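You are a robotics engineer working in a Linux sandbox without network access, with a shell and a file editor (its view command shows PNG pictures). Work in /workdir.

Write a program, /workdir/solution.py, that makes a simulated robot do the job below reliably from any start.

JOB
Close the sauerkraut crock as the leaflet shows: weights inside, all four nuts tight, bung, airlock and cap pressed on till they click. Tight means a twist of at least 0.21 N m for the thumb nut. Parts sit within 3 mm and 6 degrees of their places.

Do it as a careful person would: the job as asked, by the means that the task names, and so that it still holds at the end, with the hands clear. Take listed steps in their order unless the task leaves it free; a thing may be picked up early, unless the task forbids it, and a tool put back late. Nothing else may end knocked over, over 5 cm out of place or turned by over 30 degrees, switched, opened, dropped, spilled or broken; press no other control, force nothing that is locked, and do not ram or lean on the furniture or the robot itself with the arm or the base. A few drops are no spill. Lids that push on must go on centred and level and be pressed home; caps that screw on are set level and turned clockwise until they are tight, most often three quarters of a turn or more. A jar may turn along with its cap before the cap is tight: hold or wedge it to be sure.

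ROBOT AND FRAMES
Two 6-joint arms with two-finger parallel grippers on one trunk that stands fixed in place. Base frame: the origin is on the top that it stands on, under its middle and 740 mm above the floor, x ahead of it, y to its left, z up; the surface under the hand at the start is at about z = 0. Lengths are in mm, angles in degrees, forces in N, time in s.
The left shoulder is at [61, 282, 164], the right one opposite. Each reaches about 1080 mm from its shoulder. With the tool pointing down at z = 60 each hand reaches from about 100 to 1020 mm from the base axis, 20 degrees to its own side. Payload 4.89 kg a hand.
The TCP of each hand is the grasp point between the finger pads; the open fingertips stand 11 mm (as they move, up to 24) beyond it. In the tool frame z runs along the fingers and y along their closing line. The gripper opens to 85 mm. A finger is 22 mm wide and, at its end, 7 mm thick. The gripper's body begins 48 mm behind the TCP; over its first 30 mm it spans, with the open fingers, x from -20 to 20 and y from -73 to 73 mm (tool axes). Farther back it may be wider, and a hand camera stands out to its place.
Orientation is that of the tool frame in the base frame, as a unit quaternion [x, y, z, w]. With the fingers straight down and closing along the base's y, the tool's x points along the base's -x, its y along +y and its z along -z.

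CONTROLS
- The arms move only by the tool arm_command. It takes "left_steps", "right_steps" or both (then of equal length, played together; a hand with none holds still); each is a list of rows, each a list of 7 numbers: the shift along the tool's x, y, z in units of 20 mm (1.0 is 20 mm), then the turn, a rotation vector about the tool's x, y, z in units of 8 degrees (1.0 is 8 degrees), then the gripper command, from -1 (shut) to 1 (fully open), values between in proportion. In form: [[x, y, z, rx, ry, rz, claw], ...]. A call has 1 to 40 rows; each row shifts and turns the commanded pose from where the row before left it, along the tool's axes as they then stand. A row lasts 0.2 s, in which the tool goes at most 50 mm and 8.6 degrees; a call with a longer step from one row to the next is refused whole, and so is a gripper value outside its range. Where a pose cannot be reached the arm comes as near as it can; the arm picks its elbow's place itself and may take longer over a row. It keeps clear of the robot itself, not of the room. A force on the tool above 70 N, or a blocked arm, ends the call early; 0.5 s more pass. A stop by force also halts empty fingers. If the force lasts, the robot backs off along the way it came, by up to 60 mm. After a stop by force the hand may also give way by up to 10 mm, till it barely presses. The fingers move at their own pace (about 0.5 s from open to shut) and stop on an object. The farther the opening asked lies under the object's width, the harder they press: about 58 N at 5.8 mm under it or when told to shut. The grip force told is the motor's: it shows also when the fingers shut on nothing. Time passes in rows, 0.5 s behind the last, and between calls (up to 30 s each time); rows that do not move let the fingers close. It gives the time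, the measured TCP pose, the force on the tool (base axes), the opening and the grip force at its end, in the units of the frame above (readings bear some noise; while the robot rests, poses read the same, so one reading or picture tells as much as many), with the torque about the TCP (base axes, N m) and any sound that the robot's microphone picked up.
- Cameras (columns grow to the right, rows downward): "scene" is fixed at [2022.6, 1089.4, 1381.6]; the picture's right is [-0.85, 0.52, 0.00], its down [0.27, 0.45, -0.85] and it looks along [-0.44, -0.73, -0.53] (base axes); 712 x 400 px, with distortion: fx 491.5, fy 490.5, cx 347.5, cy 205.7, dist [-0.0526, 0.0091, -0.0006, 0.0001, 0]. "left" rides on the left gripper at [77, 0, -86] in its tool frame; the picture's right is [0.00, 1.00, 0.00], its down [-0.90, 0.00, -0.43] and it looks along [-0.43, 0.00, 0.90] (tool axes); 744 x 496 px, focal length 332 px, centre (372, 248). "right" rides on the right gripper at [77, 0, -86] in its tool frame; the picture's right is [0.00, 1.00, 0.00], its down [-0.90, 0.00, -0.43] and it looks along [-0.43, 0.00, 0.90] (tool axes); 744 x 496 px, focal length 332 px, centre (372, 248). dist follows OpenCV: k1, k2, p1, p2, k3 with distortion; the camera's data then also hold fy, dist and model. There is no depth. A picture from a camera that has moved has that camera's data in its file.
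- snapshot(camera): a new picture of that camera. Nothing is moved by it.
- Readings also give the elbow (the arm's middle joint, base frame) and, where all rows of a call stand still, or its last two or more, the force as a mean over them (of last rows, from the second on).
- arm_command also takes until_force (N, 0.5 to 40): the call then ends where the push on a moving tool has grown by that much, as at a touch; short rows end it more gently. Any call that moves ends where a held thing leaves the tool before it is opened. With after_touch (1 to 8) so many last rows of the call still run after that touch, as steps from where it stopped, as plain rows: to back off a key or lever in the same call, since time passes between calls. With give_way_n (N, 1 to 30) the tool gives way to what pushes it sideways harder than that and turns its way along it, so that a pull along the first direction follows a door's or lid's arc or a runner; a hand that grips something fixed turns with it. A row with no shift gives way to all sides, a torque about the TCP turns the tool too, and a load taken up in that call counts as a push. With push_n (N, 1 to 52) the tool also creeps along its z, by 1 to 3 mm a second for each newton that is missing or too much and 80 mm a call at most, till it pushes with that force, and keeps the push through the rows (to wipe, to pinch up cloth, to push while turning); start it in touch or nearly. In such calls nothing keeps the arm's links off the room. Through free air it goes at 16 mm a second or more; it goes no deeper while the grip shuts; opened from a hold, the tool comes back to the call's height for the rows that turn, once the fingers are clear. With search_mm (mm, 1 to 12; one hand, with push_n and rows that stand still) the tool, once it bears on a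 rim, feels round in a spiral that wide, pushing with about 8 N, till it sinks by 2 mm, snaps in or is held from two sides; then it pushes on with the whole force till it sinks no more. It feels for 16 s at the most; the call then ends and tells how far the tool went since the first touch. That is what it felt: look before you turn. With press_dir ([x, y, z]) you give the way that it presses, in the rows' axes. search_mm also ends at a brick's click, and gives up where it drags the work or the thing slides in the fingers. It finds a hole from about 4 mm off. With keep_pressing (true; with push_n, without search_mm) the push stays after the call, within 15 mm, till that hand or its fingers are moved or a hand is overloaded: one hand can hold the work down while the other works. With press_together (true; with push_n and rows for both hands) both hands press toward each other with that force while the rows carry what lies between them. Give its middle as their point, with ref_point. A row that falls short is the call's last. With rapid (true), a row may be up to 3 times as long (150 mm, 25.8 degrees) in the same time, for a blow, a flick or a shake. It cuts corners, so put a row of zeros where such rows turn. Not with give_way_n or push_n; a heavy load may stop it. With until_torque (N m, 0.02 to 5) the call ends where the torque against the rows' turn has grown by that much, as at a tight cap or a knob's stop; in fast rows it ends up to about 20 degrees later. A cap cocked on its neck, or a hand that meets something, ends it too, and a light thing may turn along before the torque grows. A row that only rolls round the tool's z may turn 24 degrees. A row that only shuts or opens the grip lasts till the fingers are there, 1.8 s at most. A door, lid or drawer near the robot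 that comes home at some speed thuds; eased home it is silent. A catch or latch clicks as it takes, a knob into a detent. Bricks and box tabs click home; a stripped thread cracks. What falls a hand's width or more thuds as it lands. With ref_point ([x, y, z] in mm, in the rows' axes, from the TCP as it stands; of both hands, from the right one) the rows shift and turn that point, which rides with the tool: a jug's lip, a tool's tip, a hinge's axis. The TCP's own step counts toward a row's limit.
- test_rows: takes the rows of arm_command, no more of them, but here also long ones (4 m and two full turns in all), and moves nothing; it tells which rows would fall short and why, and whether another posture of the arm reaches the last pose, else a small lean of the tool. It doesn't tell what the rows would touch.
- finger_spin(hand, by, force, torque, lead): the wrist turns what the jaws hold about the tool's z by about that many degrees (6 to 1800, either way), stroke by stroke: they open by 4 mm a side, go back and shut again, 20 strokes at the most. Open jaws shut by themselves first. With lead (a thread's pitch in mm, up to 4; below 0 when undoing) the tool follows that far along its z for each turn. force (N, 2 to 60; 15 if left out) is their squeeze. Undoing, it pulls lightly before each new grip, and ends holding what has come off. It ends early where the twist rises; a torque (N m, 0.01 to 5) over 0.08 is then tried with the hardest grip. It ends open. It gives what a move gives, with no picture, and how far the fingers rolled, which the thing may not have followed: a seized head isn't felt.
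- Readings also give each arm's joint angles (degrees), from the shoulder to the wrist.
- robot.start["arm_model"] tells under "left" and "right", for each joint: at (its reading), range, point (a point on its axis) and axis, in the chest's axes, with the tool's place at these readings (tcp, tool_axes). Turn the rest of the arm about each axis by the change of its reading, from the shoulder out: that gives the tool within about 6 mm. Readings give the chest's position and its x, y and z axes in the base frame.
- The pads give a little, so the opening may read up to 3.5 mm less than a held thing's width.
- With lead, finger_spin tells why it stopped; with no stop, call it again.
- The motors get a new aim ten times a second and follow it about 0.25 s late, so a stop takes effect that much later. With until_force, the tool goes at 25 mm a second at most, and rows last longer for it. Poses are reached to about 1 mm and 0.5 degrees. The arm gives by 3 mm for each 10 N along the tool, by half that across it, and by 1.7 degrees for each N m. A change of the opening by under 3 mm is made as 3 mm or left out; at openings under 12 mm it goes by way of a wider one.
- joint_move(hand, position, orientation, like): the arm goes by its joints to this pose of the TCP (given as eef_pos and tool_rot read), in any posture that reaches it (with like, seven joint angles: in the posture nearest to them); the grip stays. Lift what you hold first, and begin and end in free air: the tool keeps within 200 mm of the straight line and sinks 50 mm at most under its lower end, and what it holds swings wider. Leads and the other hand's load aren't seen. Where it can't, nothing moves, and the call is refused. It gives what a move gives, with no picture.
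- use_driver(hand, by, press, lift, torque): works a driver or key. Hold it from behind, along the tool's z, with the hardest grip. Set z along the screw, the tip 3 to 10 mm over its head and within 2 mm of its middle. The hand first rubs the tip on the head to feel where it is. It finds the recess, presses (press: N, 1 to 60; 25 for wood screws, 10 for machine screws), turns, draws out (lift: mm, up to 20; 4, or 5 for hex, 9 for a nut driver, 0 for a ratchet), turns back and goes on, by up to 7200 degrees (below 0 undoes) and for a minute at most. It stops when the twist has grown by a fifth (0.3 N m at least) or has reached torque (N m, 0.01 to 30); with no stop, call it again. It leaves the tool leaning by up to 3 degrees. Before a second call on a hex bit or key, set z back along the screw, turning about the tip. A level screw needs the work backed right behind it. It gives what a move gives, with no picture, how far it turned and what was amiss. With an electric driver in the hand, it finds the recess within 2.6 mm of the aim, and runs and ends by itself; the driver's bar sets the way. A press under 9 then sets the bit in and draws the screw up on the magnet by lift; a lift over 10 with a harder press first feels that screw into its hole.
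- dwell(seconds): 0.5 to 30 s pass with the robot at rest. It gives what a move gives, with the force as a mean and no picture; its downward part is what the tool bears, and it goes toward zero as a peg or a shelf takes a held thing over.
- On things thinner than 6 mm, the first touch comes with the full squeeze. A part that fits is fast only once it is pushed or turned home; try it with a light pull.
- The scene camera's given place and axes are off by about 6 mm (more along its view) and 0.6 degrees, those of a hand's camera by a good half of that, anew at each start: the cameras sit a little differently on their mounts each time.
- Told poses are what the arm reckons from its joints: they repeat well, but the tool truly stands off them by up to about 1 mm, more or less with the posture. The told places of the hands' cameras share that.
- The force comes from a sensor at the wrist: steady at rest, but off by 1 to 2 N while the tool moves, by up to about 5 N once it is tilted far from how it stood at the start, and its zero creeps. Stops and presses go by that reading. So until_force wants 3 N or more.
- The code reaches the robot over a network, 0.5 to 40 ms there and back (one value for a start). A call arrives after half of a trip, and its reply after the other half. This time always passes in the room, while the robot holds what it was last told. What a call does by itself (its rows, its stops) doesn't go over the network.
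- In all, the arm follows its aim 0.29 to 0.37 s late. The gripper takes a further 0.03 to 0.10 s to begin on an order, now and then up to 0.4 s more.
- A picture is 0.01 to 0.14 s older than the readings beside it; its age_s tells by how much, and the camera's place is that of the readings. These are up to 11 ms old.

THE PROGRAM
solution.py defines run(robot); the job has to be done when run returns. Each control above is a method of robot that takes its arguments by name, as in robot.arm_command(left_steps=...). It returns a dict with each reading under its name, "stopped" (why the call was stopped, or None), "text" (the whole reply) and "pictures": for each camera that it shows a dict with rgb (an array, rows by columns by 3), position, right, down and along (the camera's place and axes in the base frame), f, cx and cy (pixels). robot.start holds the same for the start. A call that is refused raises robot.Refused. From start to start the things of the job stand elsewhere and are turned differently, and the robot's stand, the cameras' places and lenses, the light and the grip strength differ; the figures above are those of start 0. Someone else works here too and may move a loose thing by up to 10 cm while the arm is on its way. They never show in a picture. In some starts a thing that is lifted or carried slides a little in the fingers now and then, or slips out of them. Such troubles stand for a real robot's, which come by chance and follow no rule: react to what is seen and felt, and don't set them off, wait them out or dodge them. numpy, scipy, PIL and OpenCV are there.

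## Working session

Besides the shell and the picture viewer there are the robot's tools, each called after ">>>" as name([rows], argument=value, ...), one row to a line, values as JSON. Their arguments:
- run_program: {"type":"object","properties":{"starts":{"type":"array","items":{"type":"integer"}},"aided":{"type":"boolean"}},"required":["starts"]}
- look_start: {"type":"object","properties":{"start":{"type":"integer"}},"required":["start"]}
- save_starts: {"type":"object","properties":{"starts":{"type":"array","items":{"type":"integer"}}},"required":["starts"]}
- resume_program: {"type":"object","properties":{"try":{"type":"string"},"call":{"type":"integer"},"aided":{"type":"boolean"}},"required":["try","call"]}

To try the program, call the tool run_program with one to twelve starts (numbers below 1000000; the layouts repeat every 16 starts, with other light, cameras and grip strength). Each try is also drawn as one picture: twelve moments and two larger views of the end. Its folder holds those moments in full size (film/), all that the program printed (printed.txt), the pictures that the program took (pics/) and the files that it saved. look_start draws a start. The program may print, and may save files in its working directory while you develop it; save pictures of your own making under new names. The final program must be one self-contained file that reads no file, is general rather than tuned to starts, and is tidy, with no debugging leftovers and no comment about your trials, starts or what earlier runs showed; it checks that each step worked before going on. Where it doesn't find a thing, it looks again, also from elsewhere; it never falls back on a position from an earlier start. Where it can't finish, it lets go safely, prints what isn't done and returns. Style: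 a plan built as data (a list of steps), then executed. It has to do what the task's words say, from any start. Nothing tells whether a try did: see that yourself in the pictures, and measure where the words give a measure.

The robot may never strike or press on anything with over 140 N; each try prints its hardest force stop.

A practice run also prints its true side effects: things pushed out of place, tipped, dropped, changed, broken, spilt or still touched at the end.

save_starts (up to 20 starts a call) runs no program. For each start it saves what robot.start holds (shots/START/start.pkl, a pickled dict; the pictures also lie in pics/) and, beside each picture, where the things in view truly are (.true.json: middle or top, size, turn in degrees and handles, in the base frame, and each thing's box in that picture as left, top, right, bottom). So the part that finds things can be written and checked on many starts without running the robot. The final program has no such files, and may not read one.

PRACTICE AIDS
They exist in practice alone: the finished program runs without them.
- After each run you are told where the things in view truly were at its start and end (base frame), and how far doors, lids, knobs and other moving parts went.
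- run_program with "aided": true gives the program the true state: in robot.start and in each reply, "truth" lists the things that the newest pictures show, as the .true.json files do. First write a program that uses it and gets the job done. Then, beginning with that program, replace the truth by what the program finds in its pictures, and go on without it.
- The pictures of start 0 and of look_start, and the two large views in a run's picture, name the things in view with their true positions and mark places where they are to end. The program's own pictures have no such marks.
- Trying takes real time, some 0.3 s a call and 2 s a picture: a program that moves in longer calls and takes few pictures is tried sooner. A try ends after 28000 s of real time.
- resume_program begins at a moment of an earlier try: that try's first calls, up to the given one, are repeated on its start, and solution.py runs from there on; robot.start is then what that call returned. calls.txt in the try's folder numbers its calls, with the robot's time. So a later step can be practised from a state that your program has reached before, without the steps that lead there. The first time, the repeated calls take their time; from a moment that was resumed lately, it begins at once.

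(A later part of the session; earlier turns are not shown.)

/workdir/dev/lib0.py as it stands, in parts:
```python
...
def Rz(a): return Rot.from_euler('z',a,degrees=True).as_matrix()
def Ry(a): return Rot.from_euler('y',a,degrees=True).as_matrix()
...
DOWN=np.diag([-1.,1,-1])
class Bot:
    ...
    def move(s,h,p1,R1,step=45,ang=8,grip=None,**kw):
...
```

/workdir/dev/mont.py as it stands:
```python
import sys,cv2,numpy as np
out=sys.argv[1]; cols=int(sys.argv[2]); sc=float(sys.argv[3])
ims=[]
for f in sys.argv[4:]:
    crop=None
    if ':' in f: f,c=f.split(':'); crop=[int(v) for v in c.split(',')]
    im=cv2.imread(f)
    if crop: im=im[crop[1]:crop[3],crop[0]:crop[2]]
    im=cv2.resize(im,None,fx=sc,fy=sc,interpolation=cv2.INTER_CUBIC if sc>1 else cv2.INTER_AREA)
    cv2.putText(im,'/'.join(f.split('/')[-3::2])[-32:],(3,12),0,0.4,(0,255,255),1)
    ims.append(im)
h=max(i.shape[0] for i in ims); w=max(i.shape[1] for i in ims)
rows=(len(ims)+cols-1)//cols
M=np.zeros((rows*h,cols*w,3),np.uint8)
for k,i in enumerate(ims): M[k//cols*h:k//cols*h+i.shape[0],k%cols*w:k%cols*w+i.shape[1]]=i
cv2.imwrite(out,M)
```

View /tmp/m1.png

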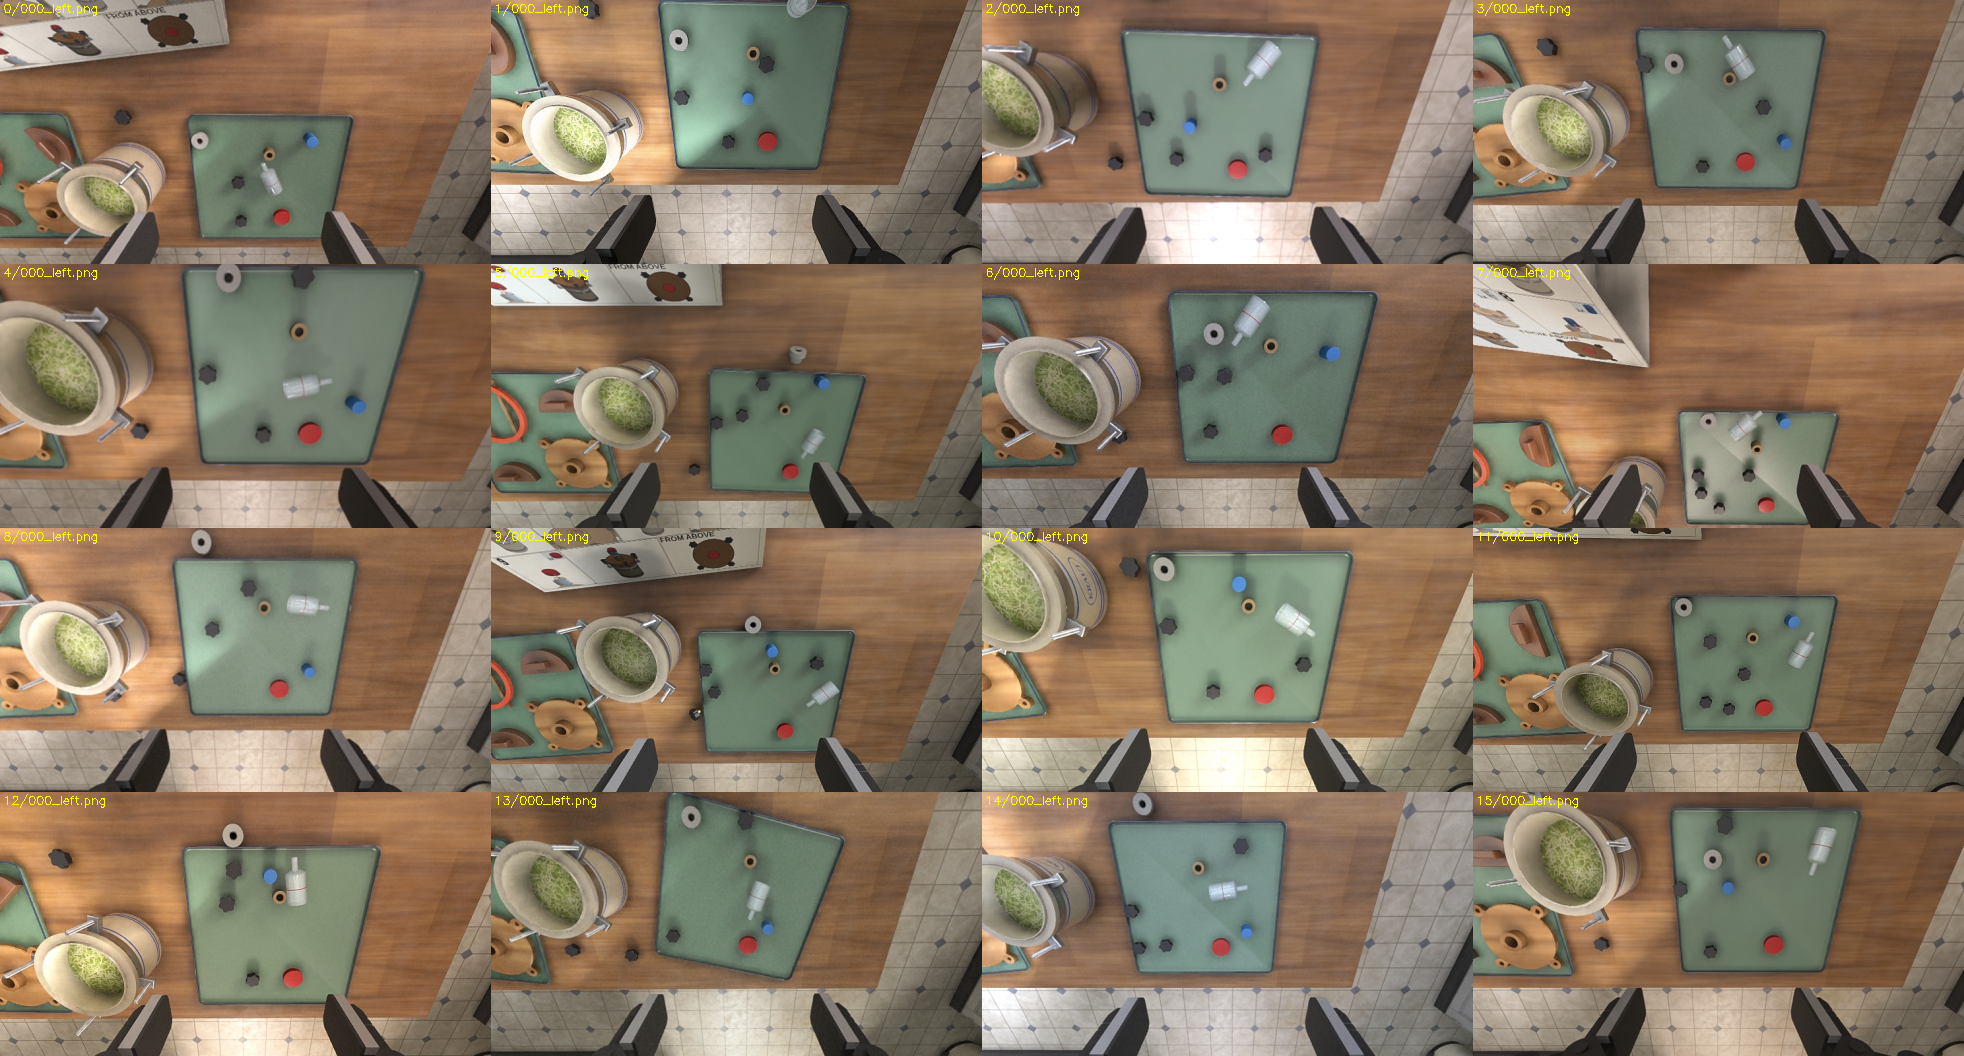

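View /tmp/m2.png

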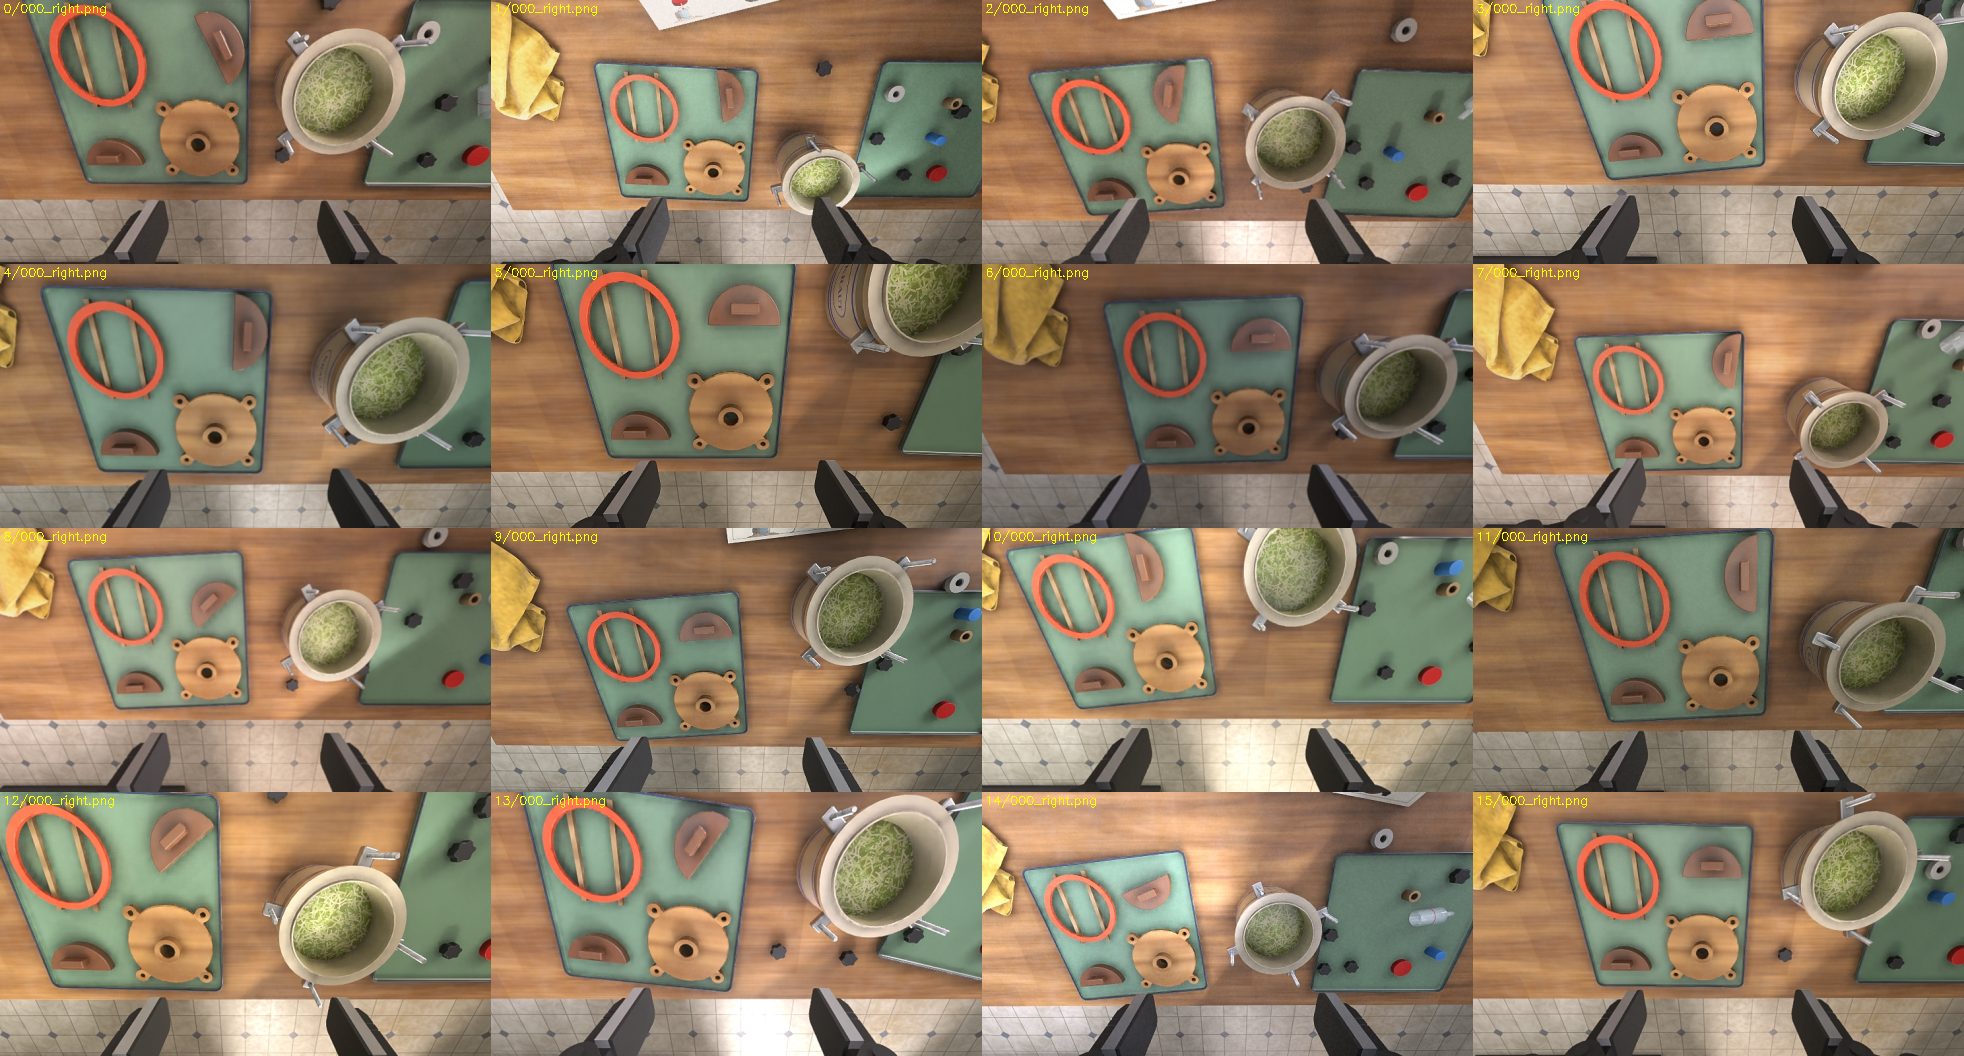

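>>> save_starts(starts=[16,17,21,25,37,41,100,1001,5005,77777])

```text
shots/16: start.pkl, pics/000_scene.true.json, pics/000_right.true.json, pics/000_left.true.json
shots/17: start.pkl, pics/000_scene.true.json, pics/000_right.true.json, pics/000_left.true.json
shots/21: start.pkl, pics/000_scene.true.json, pics/000_right.true.json, pics/000_left.true.json
shots/25: start.pkl, pics/000_scene.true.json, pics/000_right.true.json, pics/000_left.true.json
shots/37: start.pkl, pics/000_scene.true.json, pics/000_right.true.json, pics/000_left.true.json
shots/41: start.pkl, pics/000_scene.true.json, pics/000_right.true.json, pics/000_left.true.json
shots/100: start.pkl, pics/000_scene.true.json, pics/000_right.true.json, pics/000_left.true.json
shots/1001: start.pkl, pics/000_scene.true.json, pics/000_right.true.json, pics/000_left.true.json
shots/5005: start.pkl, pics/000_scene.true.json, pics/000_right.true.json, pics/000_left.true.json
shots/77777: start.pkl, pics/000_scene.true.json, pics/000_right.true.json, pics/000_left.true.json
```

```bash
cd /workdir; python3 -c "
import json,pickle,numpy as np
from scipy.spatial.transform import Rotation as Rot
for i in [0,16,1,17,77777,5,21,37,9,25,41,1001,4,100,13,5005]:
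    th={}
    for c in ['scene','left','right']:
        for t in json.load(open(f'shots/{i}/pics/000_{c}.true.json'))['things']:
            th[(t['name'],tuple(t['centre']))]=t
    s=pickle.load(open(f'shots/{i}/start.pkl','rb'))
    o=[]
    for h in ['left','right']:
        p=s['pictures'][h]; R=Rot.from_quat(s[h+'_tool_rot']).as_matrix()
        o+= [np.round(R.T@(p['position']-s[h+'_eef_pos']),1),np.round(R.T@p['along'],3),p['f'],p['cx'],p['cy']]
    print('==',i,s['left_eef_pos'],*o)
    print('   ',[(k[0].split()[-1],[int(v) for v in k[1]],int(th[k]['yaw']),th[k]['tilt']) for k in sorted(th) if k[0] in('kraut crock','rubber bung','airlock cup') or th[k]['tilt']>0])
"
python3 dev/mont.py /tmp/m1.png 4 4 shots/1/pics/000_left.png:420,0,540,80 shots/17/pics/000_left.png:420,0,540,80  shots/5/pics/000_left.png:405,100,525,180 shots/21/pics/000_left.png:405,100,525,180 shots/9/pics/000_left.png:250,240,370,320 shots/25/pics/000_left.png:250,240,370,320 shots/9/pics/000_right.png:490,200,610,280 shots/8/pics/000_left.png:220,190,340,270
```

```text
== 0 [376.4, 289.1, 359.8] [ 76.9   0.1 -87.5] [-0.429  0.     0.903] 332.0 372.0 248.0 [ 76.4   0.3 -85.7] [-0.429 -0.     0.903] 332.0 372.0 248.0
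    [('cup', [531, 345, 21], -153, 90), ('crock', [522, 48, 81], 89, 0), ('bung', [445, 202, 16], 22, 0)]
== 16 [485.6, 280.0, 362.1] [ 76.9  -0.1 -87.4] [-0.429  0.001  0.903] 332.0 372.0 248.0 [ 76.6   0.4 -86. ] [-0.43   0.001  0.903] 332.0 372.0 248.0
    [('cup', [531, 345, 21], -153, 90), ('crock', [522, 48, 81], 89, 0), ('bung', [445, 202, 16], 22, 0)]
== 1 [550.2, 323.6, 377.6] [ 76.9   0.1 -87.4] [-0.43  -0.     0.903] 332.0 372.0 248.0 [ 77.1   0.7 -85.4] [-0.43   0.001  0.903] 332.0 372.0 248.0
    [('cup', [401, 425, 42], -106, 0), ('crock', [600, 63, 81], 62, 0), ('bung', [451, 227, 16], -135, 0)]
== 17 [600.6, 474.3, 290.4] [ 76.4   0.5 -87.1] [-0.431  0.     0.902] 332.0 372.0 248.0 [ 76.5  -0.6 -85.5] [-0.432  0.     0.902] 332.0 372.0 248.0
    [('cup', [400, 425, 42], -106, 0), ('crock', [600, 63, 81], 62, 0), ('bung', [451, 227, 16], -135, 0)]
== 77777 [544.1, 437.5, 295.5] [ 77.    0.2 -86.8] [-0.43   0.002  0.903] 332.0 372.0 248.0 [ 76.2   0.  -85.8] [-0.43   0.001  0.903] 332.0 372.0 248.0
    [('cup', [401, 425, 42], -106, 0), ('crock', [600, 63, 81], 62, 0), ('bung', [451, 227, 16], -135, 0)]
== 5 [385.2, 277.5, 378.5] [ 77.5   0.  -87.1] [-0.431 -0.     0.902] 332.0 372.0 248.0 [ 76.6   0.5 -86.1] [-0.43  -0.001  0.903] 332.0 372.0 248.0
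    [('cup', [567, 452, 21], -49, 90), ('crock', [439, 87, 81], 2, 0), ('bung', [366, 399, 14], 92, 68)]
== 21 [469.5, 306.3, 295.3] [ 76.9   0.  -87.1] [-0.43   0.001  0.903] 332.0 372.0 248.0 [ 77.3   0.5 -85.2] [-0.431  0.     0.902] 332.0 372.0 248.0
    [('cup', [567, 453, 21], -49, 90), ('crock', [439, 87, 81], 2, 0), ('bung', [366, 399, 14], 92, 68)]
== 37 [470.5, 305.1, 355.5] [ 76.8   0.2 -87. ] [-0.43  -0.     0.903] 332.0 372.0 248.0 [ 77.   -0.4 -85.6] [-0.43  -0.     0.903] 332.0 372.0 248.0
    [('cup', [567, 452, 21], -49, 90), ('crock', [439, 87, 81], 2, 0), ('bung', [366, 399, 14], 92, 68)]
== 9 [389.5, 270.7, 390.5] [ 77.3   0.2 -87. ] [-0.431 -0.     0.902] 332.0 372.0 248.0 [ 76.7   0.3 -85.7] [-0.431  0.     0.902] 332.0 372.0 248.0
    [('cup', [536, 466, 21], -88, 90), ('crock', [422, 87, 81], 94, 0), ('bung', [378, 305, 12], 67, 0), ('nut', [474, 204, 14], -96, 3), ('nut', [588, 172, 13], -152, 43)]
== 25 [364.2, 304.5, 336.9] [ 76.9   0.  -87.1] [-0.431  0.     0.902] 332.0 372.0 248.0 [ 75.1   0.7 -82. ] [-0.432 -0.     0.902] 332.0 372.0 248.0
    [('cup', [537, 466, 21], -88, 90), ('crock', [422, 87, 81], 94, 0), ('bung', [378, 305, 12], 67, 0), ('nut', [474, 204, 14], -96, 3), ('nut', [588, 172, 13], -152, 43)]
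== 41 [376.4, 289.2, 391.1] [ 77.   -0.3 -87.3] [-0.43  -0.     0.903] 332.0 372.0 248.0 [ 77.1   0.4 -85.1] [-0.429 -0.001  0.903] 332.0 372.0 248.0
    [('cup', [537, 466, 21], -88, 90), ('crock', [422, 87, 81], 94, 0), ('bung', [378, 305, 12], 67, 0), ('nut', [474, 204, 14], -96, 3), ('nut', [588, 172, 13], -152, 43)]
== 1001 [376.6, 288.9, 300.0] [ 76.8   0.  -87. ] [-0.43  -0.     0.903] 332.0 372.0 248.0 [ 77.1   0.6 -85.5] [-0.43   0.     0.903] 332.0 372.0 248.0
    [('cup', [537, 466, 21], -88, 90), ('crock', [422, 87, 81], 94, 0), ('bung', [378, 305, 12], 67, 0), ('nut', [474, 204, 14], -96, 3), ('nut', [588, 172, 13], -152, 43)]
== 4 [529.8, 184.5, 290.5] [ 77.2  -0.1 -87. ] [-0.43   0.001  0.903] 332.0 372.0 248.0 [ 76.6   0.2 -85.2] [-0.43   0.002  0.903] 332.0 372.0 248.0
    [('cup', [549, 278, 21], 106, 90), ('crock', [511, -37, 81], -2, 0), ('bung', [405, 156, 16], -39, 0), ('nut', [403, 254, 15], 141, 3)]
== 100 [524.7, 198.4, 334.0] [ 76.9  -0.1 -87.3] [-0.431 -0.001  0.903] 332.0 372.0 248.0 [ 77.    0.2 -85.6] [-0.431 -0.     0.902] 332.0 372.0 248.0
    [('cup', [549, 278, 21], 106, 90), ('crock', [511, -37, 81], -2, 0), ('bung', [405, 156, 16], -39, 0), ('nut', [403, 254, 15], 141, 3)]
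== 13 [522.4, 324.0, 377.1] [ 76.9   0.3 -86.8] [-0.43  -0.001  0.903] 332.0 372.0 248.0 [ 76.5   0.2 -85.4] [-0.43  -0.001  0.903] 332.0 372.0 248.0
    [('cup', [534, 361, 21], -24, 90), ('crock', [496, 33, 81], 93, 0), ('bung', [387, 245, 16], 23, 0)]
== 5005 [477.3, 360.2, 298.0] [ 76.7  -0.4 -86.7] [-0.43  -0.     0.903] 332.0 372.0 248.0 [ 77.3   0.1 -85.5] [-0.428  0.     0.904] 332.0 372.0 248.0
    [('cup', [533, 361, 21], -24, 90), ('crock', [496, 33, 81], 93, 0), ('bung', [386, 245, 16], 23, 0)]
```

View /tmp/m1.png

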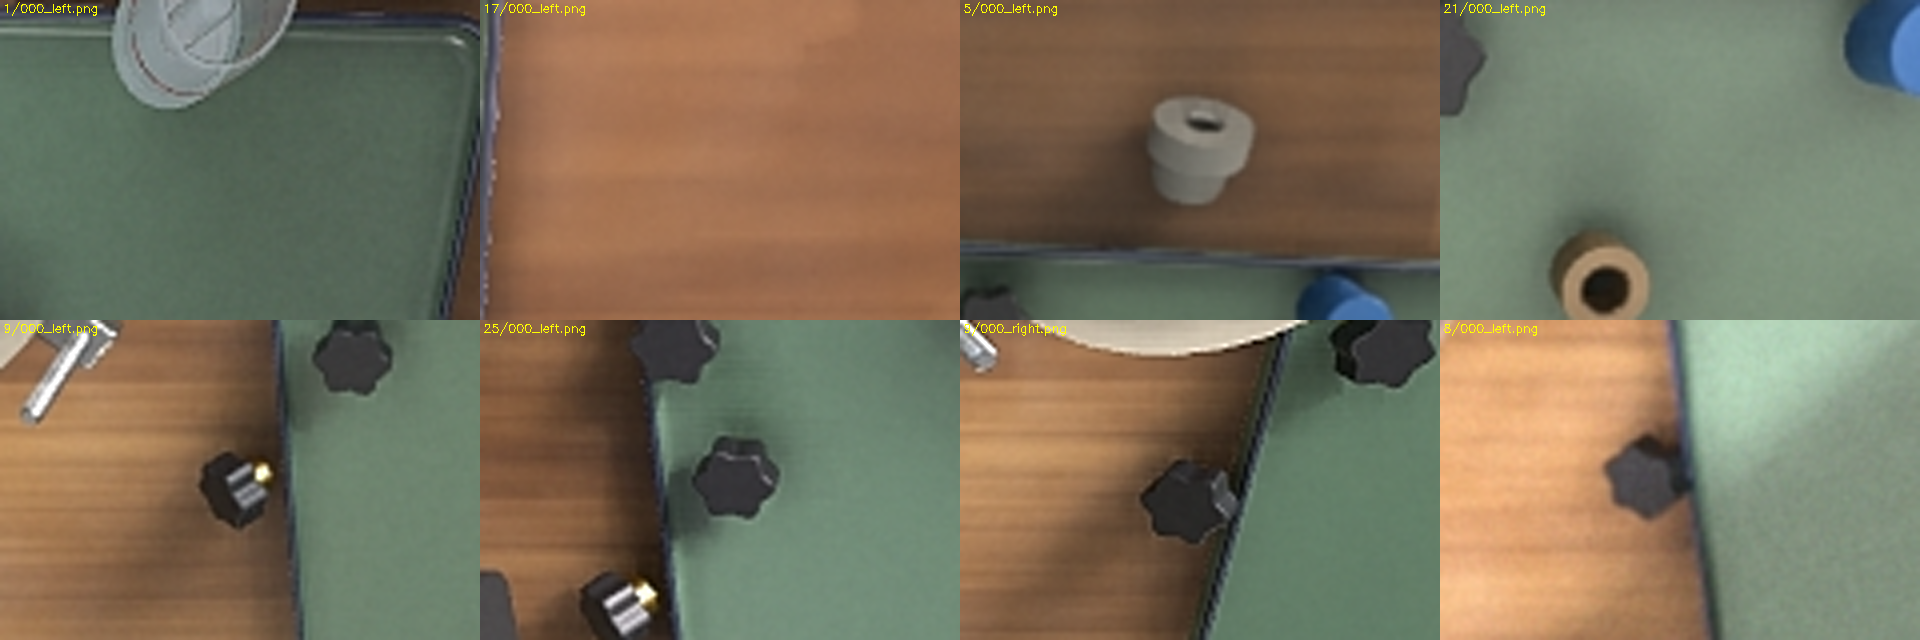

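```bash
cd /workdir; cat dev/lib0.py > solution.py; cat >> solution.py <<'EOF'
import pickle
def campose(target,dist,az,tilt):
    R=Rz(az)@Ry(tilt)@DOWN
    d=np.array([-0.43,0,0.903]); dn=np.array([-0.903,0,-0.43])
    d=d-0.2*dn; d/=np.linalg.norm(d)
    c=np.array(target)-R@d*dist
    return c-R@np.array([77,0,-86.]),R
def run(robot):
    b=Bot(robot); log=[]
    T={}
    for t in robot.start['truth']: T.setdefault(t['name'],[]).append(t)
    def snap(h,tag):
        r=robot.snapshot(camera=h); p=dict(r['pictures'][h]); p['tag']=tag; p['hand']=h; p['read']={k:v for k,v in b.last.items() if k.startswith(h)}
        p['truth']=r.get('truth'); log.append(p)
    c=np.array(T['kraut crock'][0]['centre']); c[2]=130
    b.move('left',[480,420,340],DOWN)
    for h,azs,park in (('right',[0,60,120,-60],[480,-350,340]),('left',[0,-60,-120,60],[480,420,340])):
        for az in azs:
            for tl,d in ((0,260),(-22,230)):
                p,R=campose(c,d,az,tl)
                b.move(h,p,R); snap(h,'crock')
        b.move(h,park,DOWN)
        if h=='right':
            for az in (0,70,-60):
                p,R=campose([540,T['crock gasket'][0]['centre'][1]+50,10],330,az,0)
                b.move(h,p,R); snap(h,'tray')
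            b.move(h,park,DOWN)
    for k in range(3): b.move('left',[480,420,340],DOWN)
    for k in range(3): b.move('left',[480.5,420,340],DOWN)
    for k in range(3): b.move('left',[480.5,421,341],Rz(0.5)@DOWN)
    pickle.dump(log,open('log.pkl','wb'))
EOF
```

```text
(no output)
```

>>> run_program(starts=[0,2], aided=true)

```text
start 0: the program ran to its end; ended at 53 s after 51 calls; force stops 0; side effects: none; picture: runs/006_start0/film.png
truly, at the start (base frame, mm): kraut crock middle [522.0, 48.0, 81.0], turned 89.0 degrees; stoneware weight middle [460.0, -96.0, 22.0], turned 26.0 degrees; stoneware weight middle [639.0, -316.0, 22.0], turned 90.0 degrees; crock gasket middle [482.0, -297.0, 16.0], turned 90.0 degrees; crock lid middle [618.0, -151.0, 19.0], turned 90.0 degrees; airlock float middle [446.0, 423.0, 20.0], turned -143.0 degrees; thumb nut middle [654.0, 282.0, 14.0], turned -9.0 degrees; thumb nut middle [401.0, 55.0, 10.0], turned 144.0 degrees; thumb nut middle [646.0, 4.0, 10.0], turned -59.0 degrees; thumb nut middle [546.0, 276.0, 14.0], turned -44.0 degrees; rubber bung middle [445.0, 202.0, 16.0], turned 22.0 degrees; airlock cup middle [531.0, 345.0, 21.0], turned -153.0 degrees; airlock cap middle [647.0, 381.0, 10.0], turned 90.0 degrees; lid tray middle [552.0, -225.0, 6.0], turned 90.0 degrees; airlock tray middle [557.0, 341.0, 13.0], turned 90.0 degrees; crock leaflet middle [201.0, 46.0, 133.0], turned 96.0 degrees
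truly, at the end (base frame, mm): kraut crock middle [522.0, 48.0, 81.0], turned 89.0 degrees; stoneware weight middle [460.0, -96.0, 22.0], turned 26.0 degrees; stoneware weight middle [639.0, -316.0, 22.0], turned 90.0 degrees; crock gasket middle [482.0, -297.0, 16.0], turned 90.0 degrees; crock lid middle [618.0, -151.0, 19.0], turned 90.0 degrees; airlock float middle [446.0, 423.0, 20.0], turned -143.0 degrees; thumb nut middle [654.0, 282.0, 14.0], turned -9.0 degrees; thumb nut middle [401.0, 55.0, 10.0], turned 144.0 degrees; thumb nut middle [646.0, 4.0, 10.0], turned -59.0 degrees; thumb nut middle [546.0, 276.0, 14.0], turned -44.0 degrees; rubber bung middle [445.0, 202.0, 16.0], turned 22.0 degrees; airlock cup middle [531.0, 345.0, 21.0], turned -153.0 degrees; airlock cap middle [647.0, 381.0, 10.0], turned 90.0 degrees; crock leaflet middle [215.0, 51.0, 133.0], turned 92.0 degrees; lid tray middle [552.0, -225.0, 6.0], turned 90.0 degrees; yellow t-shirt middle [390.0, -552.0, 22.0], its own corners (two of the hem, then the upper outer ends) [[366.0, -502.0, 3.0], [396.0, -556.0, 2.0], [328.0, -584.0, 1.0], [505.0, -508.0, 2.0]], the middle of its top edge [425.0, -597.0, 2.0], 22% lying open
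 ] err [-0.1  0.5  0. ] [ 0.55 -0.19 -0.  ] j [4.8, 1.6, 0.0, 103.6, 105.4, 89.5, 64.8] pics []
right to [ 480 -350  340] err [-0.1  0.6  1.2] [-0.34  0.11  0.  ] j [-8.7, -11.8, 0.0, 101.3, 89.4, 90.3, -8.6] pics []
left to [535.4  48.  296.1] err [ 0.5 -0.6 -0.5] [ 0.11  0.11 -0.11] j [25.3, 13.6, 0.0, 82.2, 95.6, 90.1, 25.2] pics []
left to [489.9  48.  264.8] err [1.1 0.5 1. ] [-0.18 -0.26  0.32] j [32.1, 2.9, 0.0, 106.7, 128.7, 101.6, 30.5] pics []
left to [528.7  36.4 296.1] err [-0.1  0.2 -0.7] [ 0.17  0.3  -0.16] j [26.5, 13.9, 0.0, 81.8, 95.3, 90.0, -33.7] pics []
left to [506.   75.8 264.8] err [-0.3 -0.8 -0.1] [-0.23 -0.23  0.09] j [17.4, -0.6, 0.0, 109.9, 126.1, 75.2, -40.3] pics []
left to [515.3  36.4 296.1] err [ 0.  -0.3 -0. ] [ 0.31 -0.08  0.  ] j [27.2, 12.3, 0.0, 83.6, 95.9, 90.3, -92.8] pics []
left to [538.   75.8 264.8] err [ 0.4  0.7 -0.7] [-0.27  0.07 -0.06] j [13.5, 12.0, 0.0, 89.9, 95.3, 68.7, -107.8] pics []
left to [528.7  59.6 296.1] err [  5.2   8.5 -18.5] [ 10.5   17.64 106.48] j [18.6, 17.6, 0.0, 77.9, 82.1, 78.4, -175.3] pics []
left to [506.   20.2 264.8] err [27.1 45.8 12.5] [-12.69   6.74 108.51] j [19.0, 17.7, 0.0, 77.8, 82.2, 78.8, -175.2] pics []
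left to [480 420 340] err [  53.  -354.   -62.6] [ 22.2   11.94 165.35] j [19.0, 17.7, 0.0, 77.8, 82.2, 78.8, -175.2] pics []
left to [480 420 340] err [  52.3 -353.3  -62.6] [ 22.2   11.94 165.35] j [19.0, 17.6, 0.0, 78.0, 82.3, 78.8, -175.2] pics []
left to [480 420 340] err [  52.3 -353.4  -62.7] [ 21.99  11.08 164.97] j [19.2, 17.6, 0.0, 77.8, 82.3, 79.4, -175.3] pics []
left to [480 420 340] err [  51.2 -352.9  -62.3] [ 21.99  11.08 164.97] j [19.2, 17.5, 0.0, 78.0, 82.3, 79.4, -175.4] pics []
left to [480.5 420.  340. ] err [  50.7 -352.9  -62.4] [ 21.99  11.08 164.97] j [19.2, 17.5, 0.0, 78.0, 82.3, 79.4, -175.4] pics []
left to [480.5 420.  340. ] err [  49.3 -353.3  -61.3] [ 21.62  10.05 164.73] j [19.5, 17.4, 0.0, 77.9, 82.2, 80.1, -175.3] pics []
left to [480.5 420.  340. ] err [  49.3 -353.3  -61.3] [ 21.62  10.22 164.72] j [19.5, 17.4, 0.0, 77.9, 82.2, 80.1, -175.3] pics []
left to [480.5 421.  341. ] err [  48.7 -353.7  -62.4] [ 21.52  10.29 164.23] j [19.5, 17.2, 0.0, 78.1, 82.3, 80.1, -175.4] pics []
left to [480.5 421.  341. ] err [  48.6 -353.8  -62.4] [ 21.2    9.63 164.31] j [19.7, 17.2, 0.0, 78.1, 82.4, 80.5, -175.1] pics []
left to [480.5 421.  341. ] err [  47.8 -353.2  -62.3] [ 21.31   9.43 163.85] j [19.7, 17.2, 0.0, 78.2, 82.4, 80.6, -175.5] pics []

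start 2: the program ran to its end; ended at 54 s after 51 calls; force stops 0; side effects: none; picture: runs/006_start2/film.png
truly, at the start (base frame, mm): kraut crock middle [510.0, 16.0, 81.0], turned 9.0 degrees; stoneware weight middle [450.0, -192.0, 22.0], turned 166.0 degrees; stoneware weight middle [657.0, -347.0, 22.0], turned 94.0 degrees; crock gasket middle [498.0, -341.0, 16.0], turned 94.0 degrees; crock lid middle [622.0, -184.0, 19.0], turned 94.0 degrees; airlock float middle [567.0, 252.0, 20.0], turned 121.0 degrees; thumb nut middle [649.0, 89.0, 10.0], turned 102.0 degrees; thumb nut middle [638.0, 218.0, 14.0], turned -174.0 degrees; thumb nut middle [555.0, 169.0, 14.0], turned -163.0 degrees; thumb nut middle [630.0, 399.0, 14.0], turned 3.0 degrees; rubber bung middle [353.0, 200.0, 12.0], turned -51.0 degrees; airlock cup middle [466.0, 376.0, 21.0], turned -37.0 degrees; airlock cap middle [665.0, 343.0, 10.0], turned 88.0 degrees; airlock tray middle [574.0, 306.0, 13.0], turned 88.0 degrees; crock leaflet middle [208.0, -69.0, 133.0], turned 99.0 degrees; lid tray middle [563.0, -264.0, 6.0], turned 94.0 degrees
truly, at the end (base frame, mm): kraut crock middle [510.0, 16.0, 81.0], turned 9.0 degrees; stoneware weight middle [450.0, -192.0, 22.0], turned 166.0 degrees; stoneware weight middle [657.0, -347.0, 22.0], turned 94.0 degrees; crock gasket middle [498.0, -341.0, 16.0], turned 94.0 degrees; crock lid middle [622.0, -184.0, 19.0], turned 94.0 degrees; airlock float middle [567.0, 252.0, 20.0], turned 121.0 degrees; thumb nut middle [649.0, 89.0, 10.0], turned 102.0 degrees; thumb nut middle [638.0, 218.0, 14.0], turned -174.0 degrees; thumb nut middle [555.0, 169.0, 14.0], turned -163.0 degrees; thumb nut middle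 [630.0, 399.0, 14.0], turned 3.0 degrees; rubber bung middle [353.0, 200.0, 12.0], turned -51.0 degrees; airlock cup middle [466.0, 376.0, 21.0], turned -37.0 degrees; airlock cap middle [665.0, 343.0, 10.0], turned 88.0 degrees; lid tray middle [563.0, -264.0, 6.0], turned 94.0 degrees; airlock tray middle [574.0, 306.0, 13.0], turned 88.0 degrees; yellow t-shirt middle [390.0, -602.0, 22.0], its own corners (two of the hem, then the upper outer ends) [[367.0, -551.0, 3.0], [396.0, -606.0, 2.0], [328.0, -634.0, 1.0], [505.0, -558.0, 2.0]], the middle of its top edge [425.0, -647.0, 2.0], 22% lying open
5 -0.38 -0.11] j [-1.0, -0.7, 0.0, 105.7, 105.4, 90.1, -70.9] pics []
right to [ 538.2 -287.8  244. ] err [0.1 0.5 0.1] [-0.04  0.16 -0.1 ] j [-0.1, 0.0, 0.0, 105.2, 105.1, 90.1, 60.0] pics []
right to [ 480 -350  340] err [-0.4  0.5  0. ] [ 0.23 -0.11  0.  ] j [-9.0, -12.1, 0.0, 101.7, 89.8, 89.8, -9.0] pics []
left to [523.4  16.  296.1] err [-1.9 -0.4 -1.4] [0.11 0.23 0.  ] j [28.6, 14.9, 0.0, 80.6, 95.3, 90.0, 28.6] pics []
left to [477.9  16.  264.8] err [ 0.8  0.6 -0. ] [-0.2  -0.49 -0.16] j [36.0, 4.9, 0.0, 104.6, 128.2, 102.7, 33.7] pics []
left to [516.7   4.4 296.1] err [-0.3 -0.4  0.1] [ 0.   0.  -0.1] j [29.8, 15.4, 0.0, 79.8, 95.2, 90.1, -30.3] pics []
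left to [494.   43.8 264.8] err [0.6 0.1 0.3] [ 0.06 -0.03 -0.17] j [21.6, 0.8, 0.0, 108.5, 126.9, 76.6, -36.5] pics []
left to [503.3   4.4 296.1] err [ 0.1  0.1 -0.1] [-0.02  0.26  0.16] j [30.3, 14.1, 0.0, 81.5, 95.3, 89.9, -89.4] pics []
left to [526.   43.8 264.8] err [ 0.2  0.2 -0. ] [ 0.38 -0.07  0.1 ] j [17.3, 12.7, 0.0, 89.1, 96.8, 68.9, -103.6] pics []
left to [516.7  27.6 296.1] err [-0.5  0.1 -0. ] [-0.36 -0.07 -0.25] j [27.7, 13.0, 0.0, 82.9, 96.1, 89.7, 87.5] pics []
left to [494.  -11.8 264.8] err [ 0.4 -0.2 -0.8] [0.46 0.01 0.13] j [40.8, 19.7, 0.0, 80.2, 95.3, 111.9, 101.8] pics []
left to [480 420 340] err [-1.2  0.  -1.1] [-0.34 -0.11  0.11] j [-18.9, -13.0, 0.0, 102.6, 89.6, 89.5, -18.8] pics []
left to [480 420 340] err [ 0.6  0.4 -0.2] [-0.23  0.    0.23] j [-18.7, -12.7, 0.0, 102.2, 89.5, 89.8, -18.5] pics []
left to [480 420 340] err [-0.4  0.4  0. ] [ 0.34 -0.11 -0.34] j [-18.5, -12.9, 0.0, 102.4, 89.7, 90.3, -18.8] pics []
left to [480 420 340] err [ 0.5 -0.7 -0.2] [-0.23  0.    0.23] j [-18.6, -12.7, 0.0, 102.2, 89.5, 89.8, -18.4] pics []
left to [480.5 420.  340. ] err [ 0.1  0.5 -0.2] [ 0.34  0.46 -0.23] j [-18.4, -12.4, 0.0, 102.0, 89.3, 90.4, -18.6] pics []
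left to [480.5 420.  340. ] err [ 0.1 -0.5  0.7] [-0.23 -0.11 -0.23] j [-18.7, -12.8, 0.0, 102.1, 89.4, 89.7, -18.9] pics []
left to [480.5 420.  340. ] err [-0.8  0.4 -0.2] [-0.34 -0.11  0.34] j [-18.9, -12.9, 0.0, 102.4, 89.5, 89.7, -18.6] pics []
left to [480.5 421.  341. ] err [ 0.3 -0.5 -0.4] [ 0.34 -0.23 -0.16] j [-18.5, -12.8, 0.0, 102.2, 89.7, 90.2, -18.2] pics []
left to [480.5 421.  341. ] err [0.4 0.8 0.9] [0.34 0.35 0.3 ] j [-18.5, -12.4, 0.0, 101.7, 89.1, 90.4, -17.7] pics []
left to [480.5 421.  341. ] err [-0.9 -0.5 -0.6] [-0.23 -0.12 -0.16] j [-18.9, -12.9, 0.0, 102.3, 89.4, 89.7, -18.5] pics []
```

```bash
cd /workdir; cat > dev/ba0.py <<'EOF'
import pickle,sys,cv2,numpy as np
from scipy.spatial.transform import Rotation as Rot
from scipy.optimize import least_squares
np.set_printoptions(suppress=True,precision=3,linewidth=160)
def camR(p): 
    R=np.array([p['right'],p['down'],p['along']]).T
    u,_,v=np.linalg.svd(R); return u@v
def feats(p):
    g=cv2.cvtColor(p['rgb'],cv2.COLOR_RGB2GRAY)
    m=np.full(g.shape,255,np.uint8); m[285:,:270]=0; m[285:,475:]=0; m[460:]=0
    k,d=cv2.SIFT_create(3000,contrastThreshold=0.015,enable_precise_upscale=True).detectAndCompute(g,m)
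    return np.array([q.pt for q in k]),d
def rays(p,uv,x):
    R=camR(p); f=p['f']*(1+x[6]/100)
    n=(uv+0.5-[p['cx'],p['cy']])/f
    n=n*(1+x[7]/100*(n**2).sum(1,keepdims=True))
    d=np.c_[n,np.ones(len(n))]@(R@Rot.from_rotvec(np.radians(x[3:6])).as_matrix()).T
    return p['position']+R@x[:3],d/np.linalg.norm(d,axis=1,keepdims=True)
def gap(pa,ua,pb,ub,x):
    oa,da=rays(pa,ua,x); ob,db=rays(pb,ub,x)
    n=np.cross(da,db); s=np.linalg.norm(n,axis=1); w=ob-oa
    ta=(np.cross(w,db)*n).sum(1)/s**2; tb=(np.cross(w,da)*n).sum(1)/s**2
    return (n@w)/s/np.hypot(ta,tb)*332,ta,tb,oa+da*ta[:,None],s
def calib(P,free=6):
    F=[feats(p) for p in P]; M=[]
    for i in range(len(P)):
        for j in range(i):
            m=cv2.BFMatcher().knnMatch(F[i][1],F[j][1],k=2)
            m=[a for a,b in m if a.distance<0.75*b.distance]
            if not m: continue
            ua=F[i][0][[a.queryIdx for a in m]]; ub=F[j][0][[a.trainIdx for a in m]]
            e,ta,tb,X,s=gap(P[i],ua,P[j],ub,np.zeros(8))
            ok=(abs(e)<12)&(ta>100)&(tb>100)&(X[:,2]>-800)&(X[:,2]<280)&(s>0.05)
            if ok.sum()>5: M.append((i,j,ua[ok],ub[ok]))
    def res(y):
        x=np.zeros(8); x[:free]=y
        return np.concatenate([gap(P[i],a,P[j],b,x)[0] for i,j,a,b in M])
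    y=np.zeros(free)
    for sc in (3,1,0.5):
        r=least_squares(res,y,loss='cauchy',f_scale=sc); y=r.x
    e=res(y)
    return y,len(e),np.median(abs(e)),np.sqrt(np.diag(np.linalg.inv(r.jac.T@r.jac)))*0.5
if __name__=='__main__':
  for run in sys.argv[1:]:
    L=pickle.load(open(run+'/log.pkl','rb'))
    for h in ('right','left'):
        P=[p for p in L if p['hand']==h]
        for p in P[:3]:
            R=Rot.from_quat(p['read'][h+'_tool_rot']).as_matrix()
            print('  mount',R.T@(p['position']-p['read'][h+'_eef_pos']),R.T@p['along'],p['age_s'])
        for free in (6,8): print(run,h,*calib(P,free))
        print(' half',calib(P[:4])[0],calib(P[4:8])[0])
EOF
python3 dev/ba0.py runs/006_start0 runs/006_start2; python3 -c "
import pickle
L=pickle.load(open('runs/006_start0/log.pkl','rb')); print(L[0]['truth'])"
```

```text
  mount [ 76.432   0.254 -85.155] [-0.43   0.001  0.903] 0.023
  mount [ 76.526   0.081 -85.52 ] [-0.43   0.001  0.903] 0.028
  mount [ 76.293  -0.094 -85.614] [-0.429  0.     0.903] 0.024
runs/006_start0 right [ 0.191 -0.734 -2.435 -0.155  0.487 -0.453] 4851 0.17222535434762493 [0.065 0.178 0.503 0.029 0.016 0.023]
runs/006_start0 right [ 0.18  -0.757 -3.004 -0.157  0.487 -0.449  0.187 -0.017] 4851 0.17330280799703546 [0.067 0.267 0.713 0.04  0.016 0.023 0.144 0.123]
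 half [ 0.096 -1.102 -0.711 -0.203  0.445 -0.345] [-0.191  0.446  3.791  0.048  0.612 -0.586]
  mount [ 77.175   0.42  -86.945] [-0.431  0.     0.902] 0.043
  mount [ 76.481   0.01  -87.168] [-0.429  0.001  0.903] 0.028
  mount [ 76.959  -0.183 -87.201] [-0.43  -0.     0.903] 0.034
runs/006_start0 left [ 2.385 -3.996  8.389  0.097  0.168  0.081] 4963 0.13344853125301007 [0.079 0.18  0.52  0.034 0.02  0.029]
runs/006_start0 left [ 2.366 -3.748  6.012  0.16   0.171  0.075  0.898 -0.653] 4963 0.1323952234227942 [0.082 0.233 1.099 0.045 0.02  0.03  0.376 0.261]
 half [ 1.991 -3.355  7.636  0.15   0.282 -0.079] [ 2.794 -3.841  8.108  0.106  0.021  0.28 ]
  mount [ 76.9     0.258 -85.602] [-0.429  0.003  0.903] 0.039
  mount [ 77.493   0.054 -85.748] [-0.428  0.001  0.904] 0.045
  mount [ 76.742   0.246 -85.634] [-0.431  0.001  0.902] 0.051
runs/006_start2 right [ 1.15   0.854  4.01  -0.166 -0.448  0.147] 4984 0.21448789383347316 [0.076 0.182 0.388 0.033 0.02  0.027]
runs/006_start2 right [ 1.224  0.852  1.726 -0.158 -0.457  0.141  0.779 -0.198] 4984 0.2166575043596899 [0.08  0.246 0.883 0.041 0.02  0.026 0.237 0.153]
 half [ 1.428  0.394  7.962 -0.031 -0.478  0.259] [ 0.752  0.582  6.526 -0.162 -0.314  0.083]
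  mount [ 76.748  -0.126 -86.794] [-0.431  0.     0.902] 0.027
  mount [ 76.551  -0.166 -86.99 ] [-0.43   0.     0.903] 0.043
  mount [ 76.977  -0.264 -86.9  ] [-0.429  0.001  0.903] 0.049
runs/006_start2 left [-1.008 -1.308 11.738 -0.001  0.187  0.034] 6176 0.23216401317549315 [0.074 0.221 0.826 0.039 0.018 0.026]
runs/006_start2 left [-0.953 -1.466  4.227  0.223  0.187 -0.031  4.724 -2.6  ] 6176 0.22258050322077627 [0.086 0.308 1.274 0.053 0.019 0.031 0.541 0.31 ]
 half [-0.623 -1.24  11.161  0.055  0.154  0.089] [-1.822 -3.923 -1.875 -0.49   0.323  0.07 ]
[{'name': 'kraut crock', 'centre': [522.0, 48.0, 81.0], 'size': [144.0, 144.0, 161.0], 'yaw': 89.0, 'tilt': 0, 'foot_top_z': [0.0, 161.0]}, {'name': 'stoneware weight', 'centre': [460.0, -96.0, 22.0], 'size': [106.0, 51.0, 36.0], 'yaw': 26.0, 'tilt': 0, 'foot_top_z': [4.0, 40.0]}, {'name': 'stoneware weight', 'centre': [639.0, -316.0, 22.0], 'size': [106.0, 51.0, 36.0], 'yaw': 90.0, 'tilt': 0, 'foot_top_z': [4.0, 40.0]}, {'name': 'crock gasket', 'centre': [482.0, -297.0, 16.0], 'size': [142.0, 142.0, 7.0], 'yaw': 90.0, 'tilt': 0, 'foot_top_z': [12.0, 19.0]}, {'name': 'crock lid', 'centre': [618.0, -151.0, 19.0], 'size': [148.0, 148.0, 30.0], 'yaw': 90.0, 'tilt': 0, 'foot_top_z': [4.0, 34.0]}, {'name': 'airlock float', 'centre': [446.0, 423.0, 20.0], 'size': [22.0, 22.0, 31.0], 'yaw': -143.0, 'tilt': 0, 'foot_top_z': [4.0, 35.0]}, {'name': 'thumb nut', 'centre': [654.0, 282.0, 14.0], 'size': [30.0, 30.0, 20.0], 'yaw': -9.0, 'tilt': 0, 'foot_top_z': [4.0, 24.0]}, {'name': 'thumb nut', 'centre': [401.0, 55.0, 10.0], 'size': [30.0, 30.0, 20.0], 'yaw': 144.0, 'tilt': 0, 'foot_top_z': [0.0, 20.0]}, {'name': 'thumb nut', 'centre': [646.0, 4.0, 10.0], 'size': [30.0, 30.0, 20.0], 'yaw': -59.0, 'tilt': 0, 'foot_top_z': [0.0, 20.0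]}, {'name': 'thumb nut', 'centre': [546.0, 276.0, 14.0], 'size': [30.0, 30.0, 20.0], 'yaw': -44.0, 'tilt': 0, 'foot_top_z': [4.0, 24.0]}, {'name': 'rubber bung', 'centre': [445.0, 202.0, 16.0], 'size': [32.0, 32.0, 23.0], 'yaw': 22.0, 'tilt': 0, 'foot_top_z': [4.0, 27.0]}, {'name': 'airlock cup', 'centre': [531.0, 345.0, 21.0], 'size': [34.0, 34.0, 75.0], 'yaw': -153.0, 'tilt': 90, 'foot_top_z': [4.0, 38.0]}, {'name': 'airlock cap', 'centre': [647.0, 381.0, 10.0], 'size': [41.0, 41.0, 12.0], 'yaw': 90.0, 'tilt': 0, 'foot_top_z': [4.0, 16.0]}, {'name': 'airlock tray', 'centre': [557.0, 341.0, 13.0], 'size': [330.0, 320.0, 26.0], 'yaw': 90.0, 'tilt': 0, 'foot_top_z': [0.0, 26.0]}, {'name': 'crock leaflet', 'centre': [215.0, 51.0, 133.0], 'size': [420.0, 193.0, 265.0], 'yaw': 92.0, 'tilt': 0, 'foot_top_z': [0.0, 265.0]}, {'name': 'lid tray', 'centre': [552.0, -225.0, 6.0], 'size': [330.0, 320.0, 12.0], 'yaw': 90.0, 'tilt': 0, 'foot_top_z': [0.0, 12.0]}]
```

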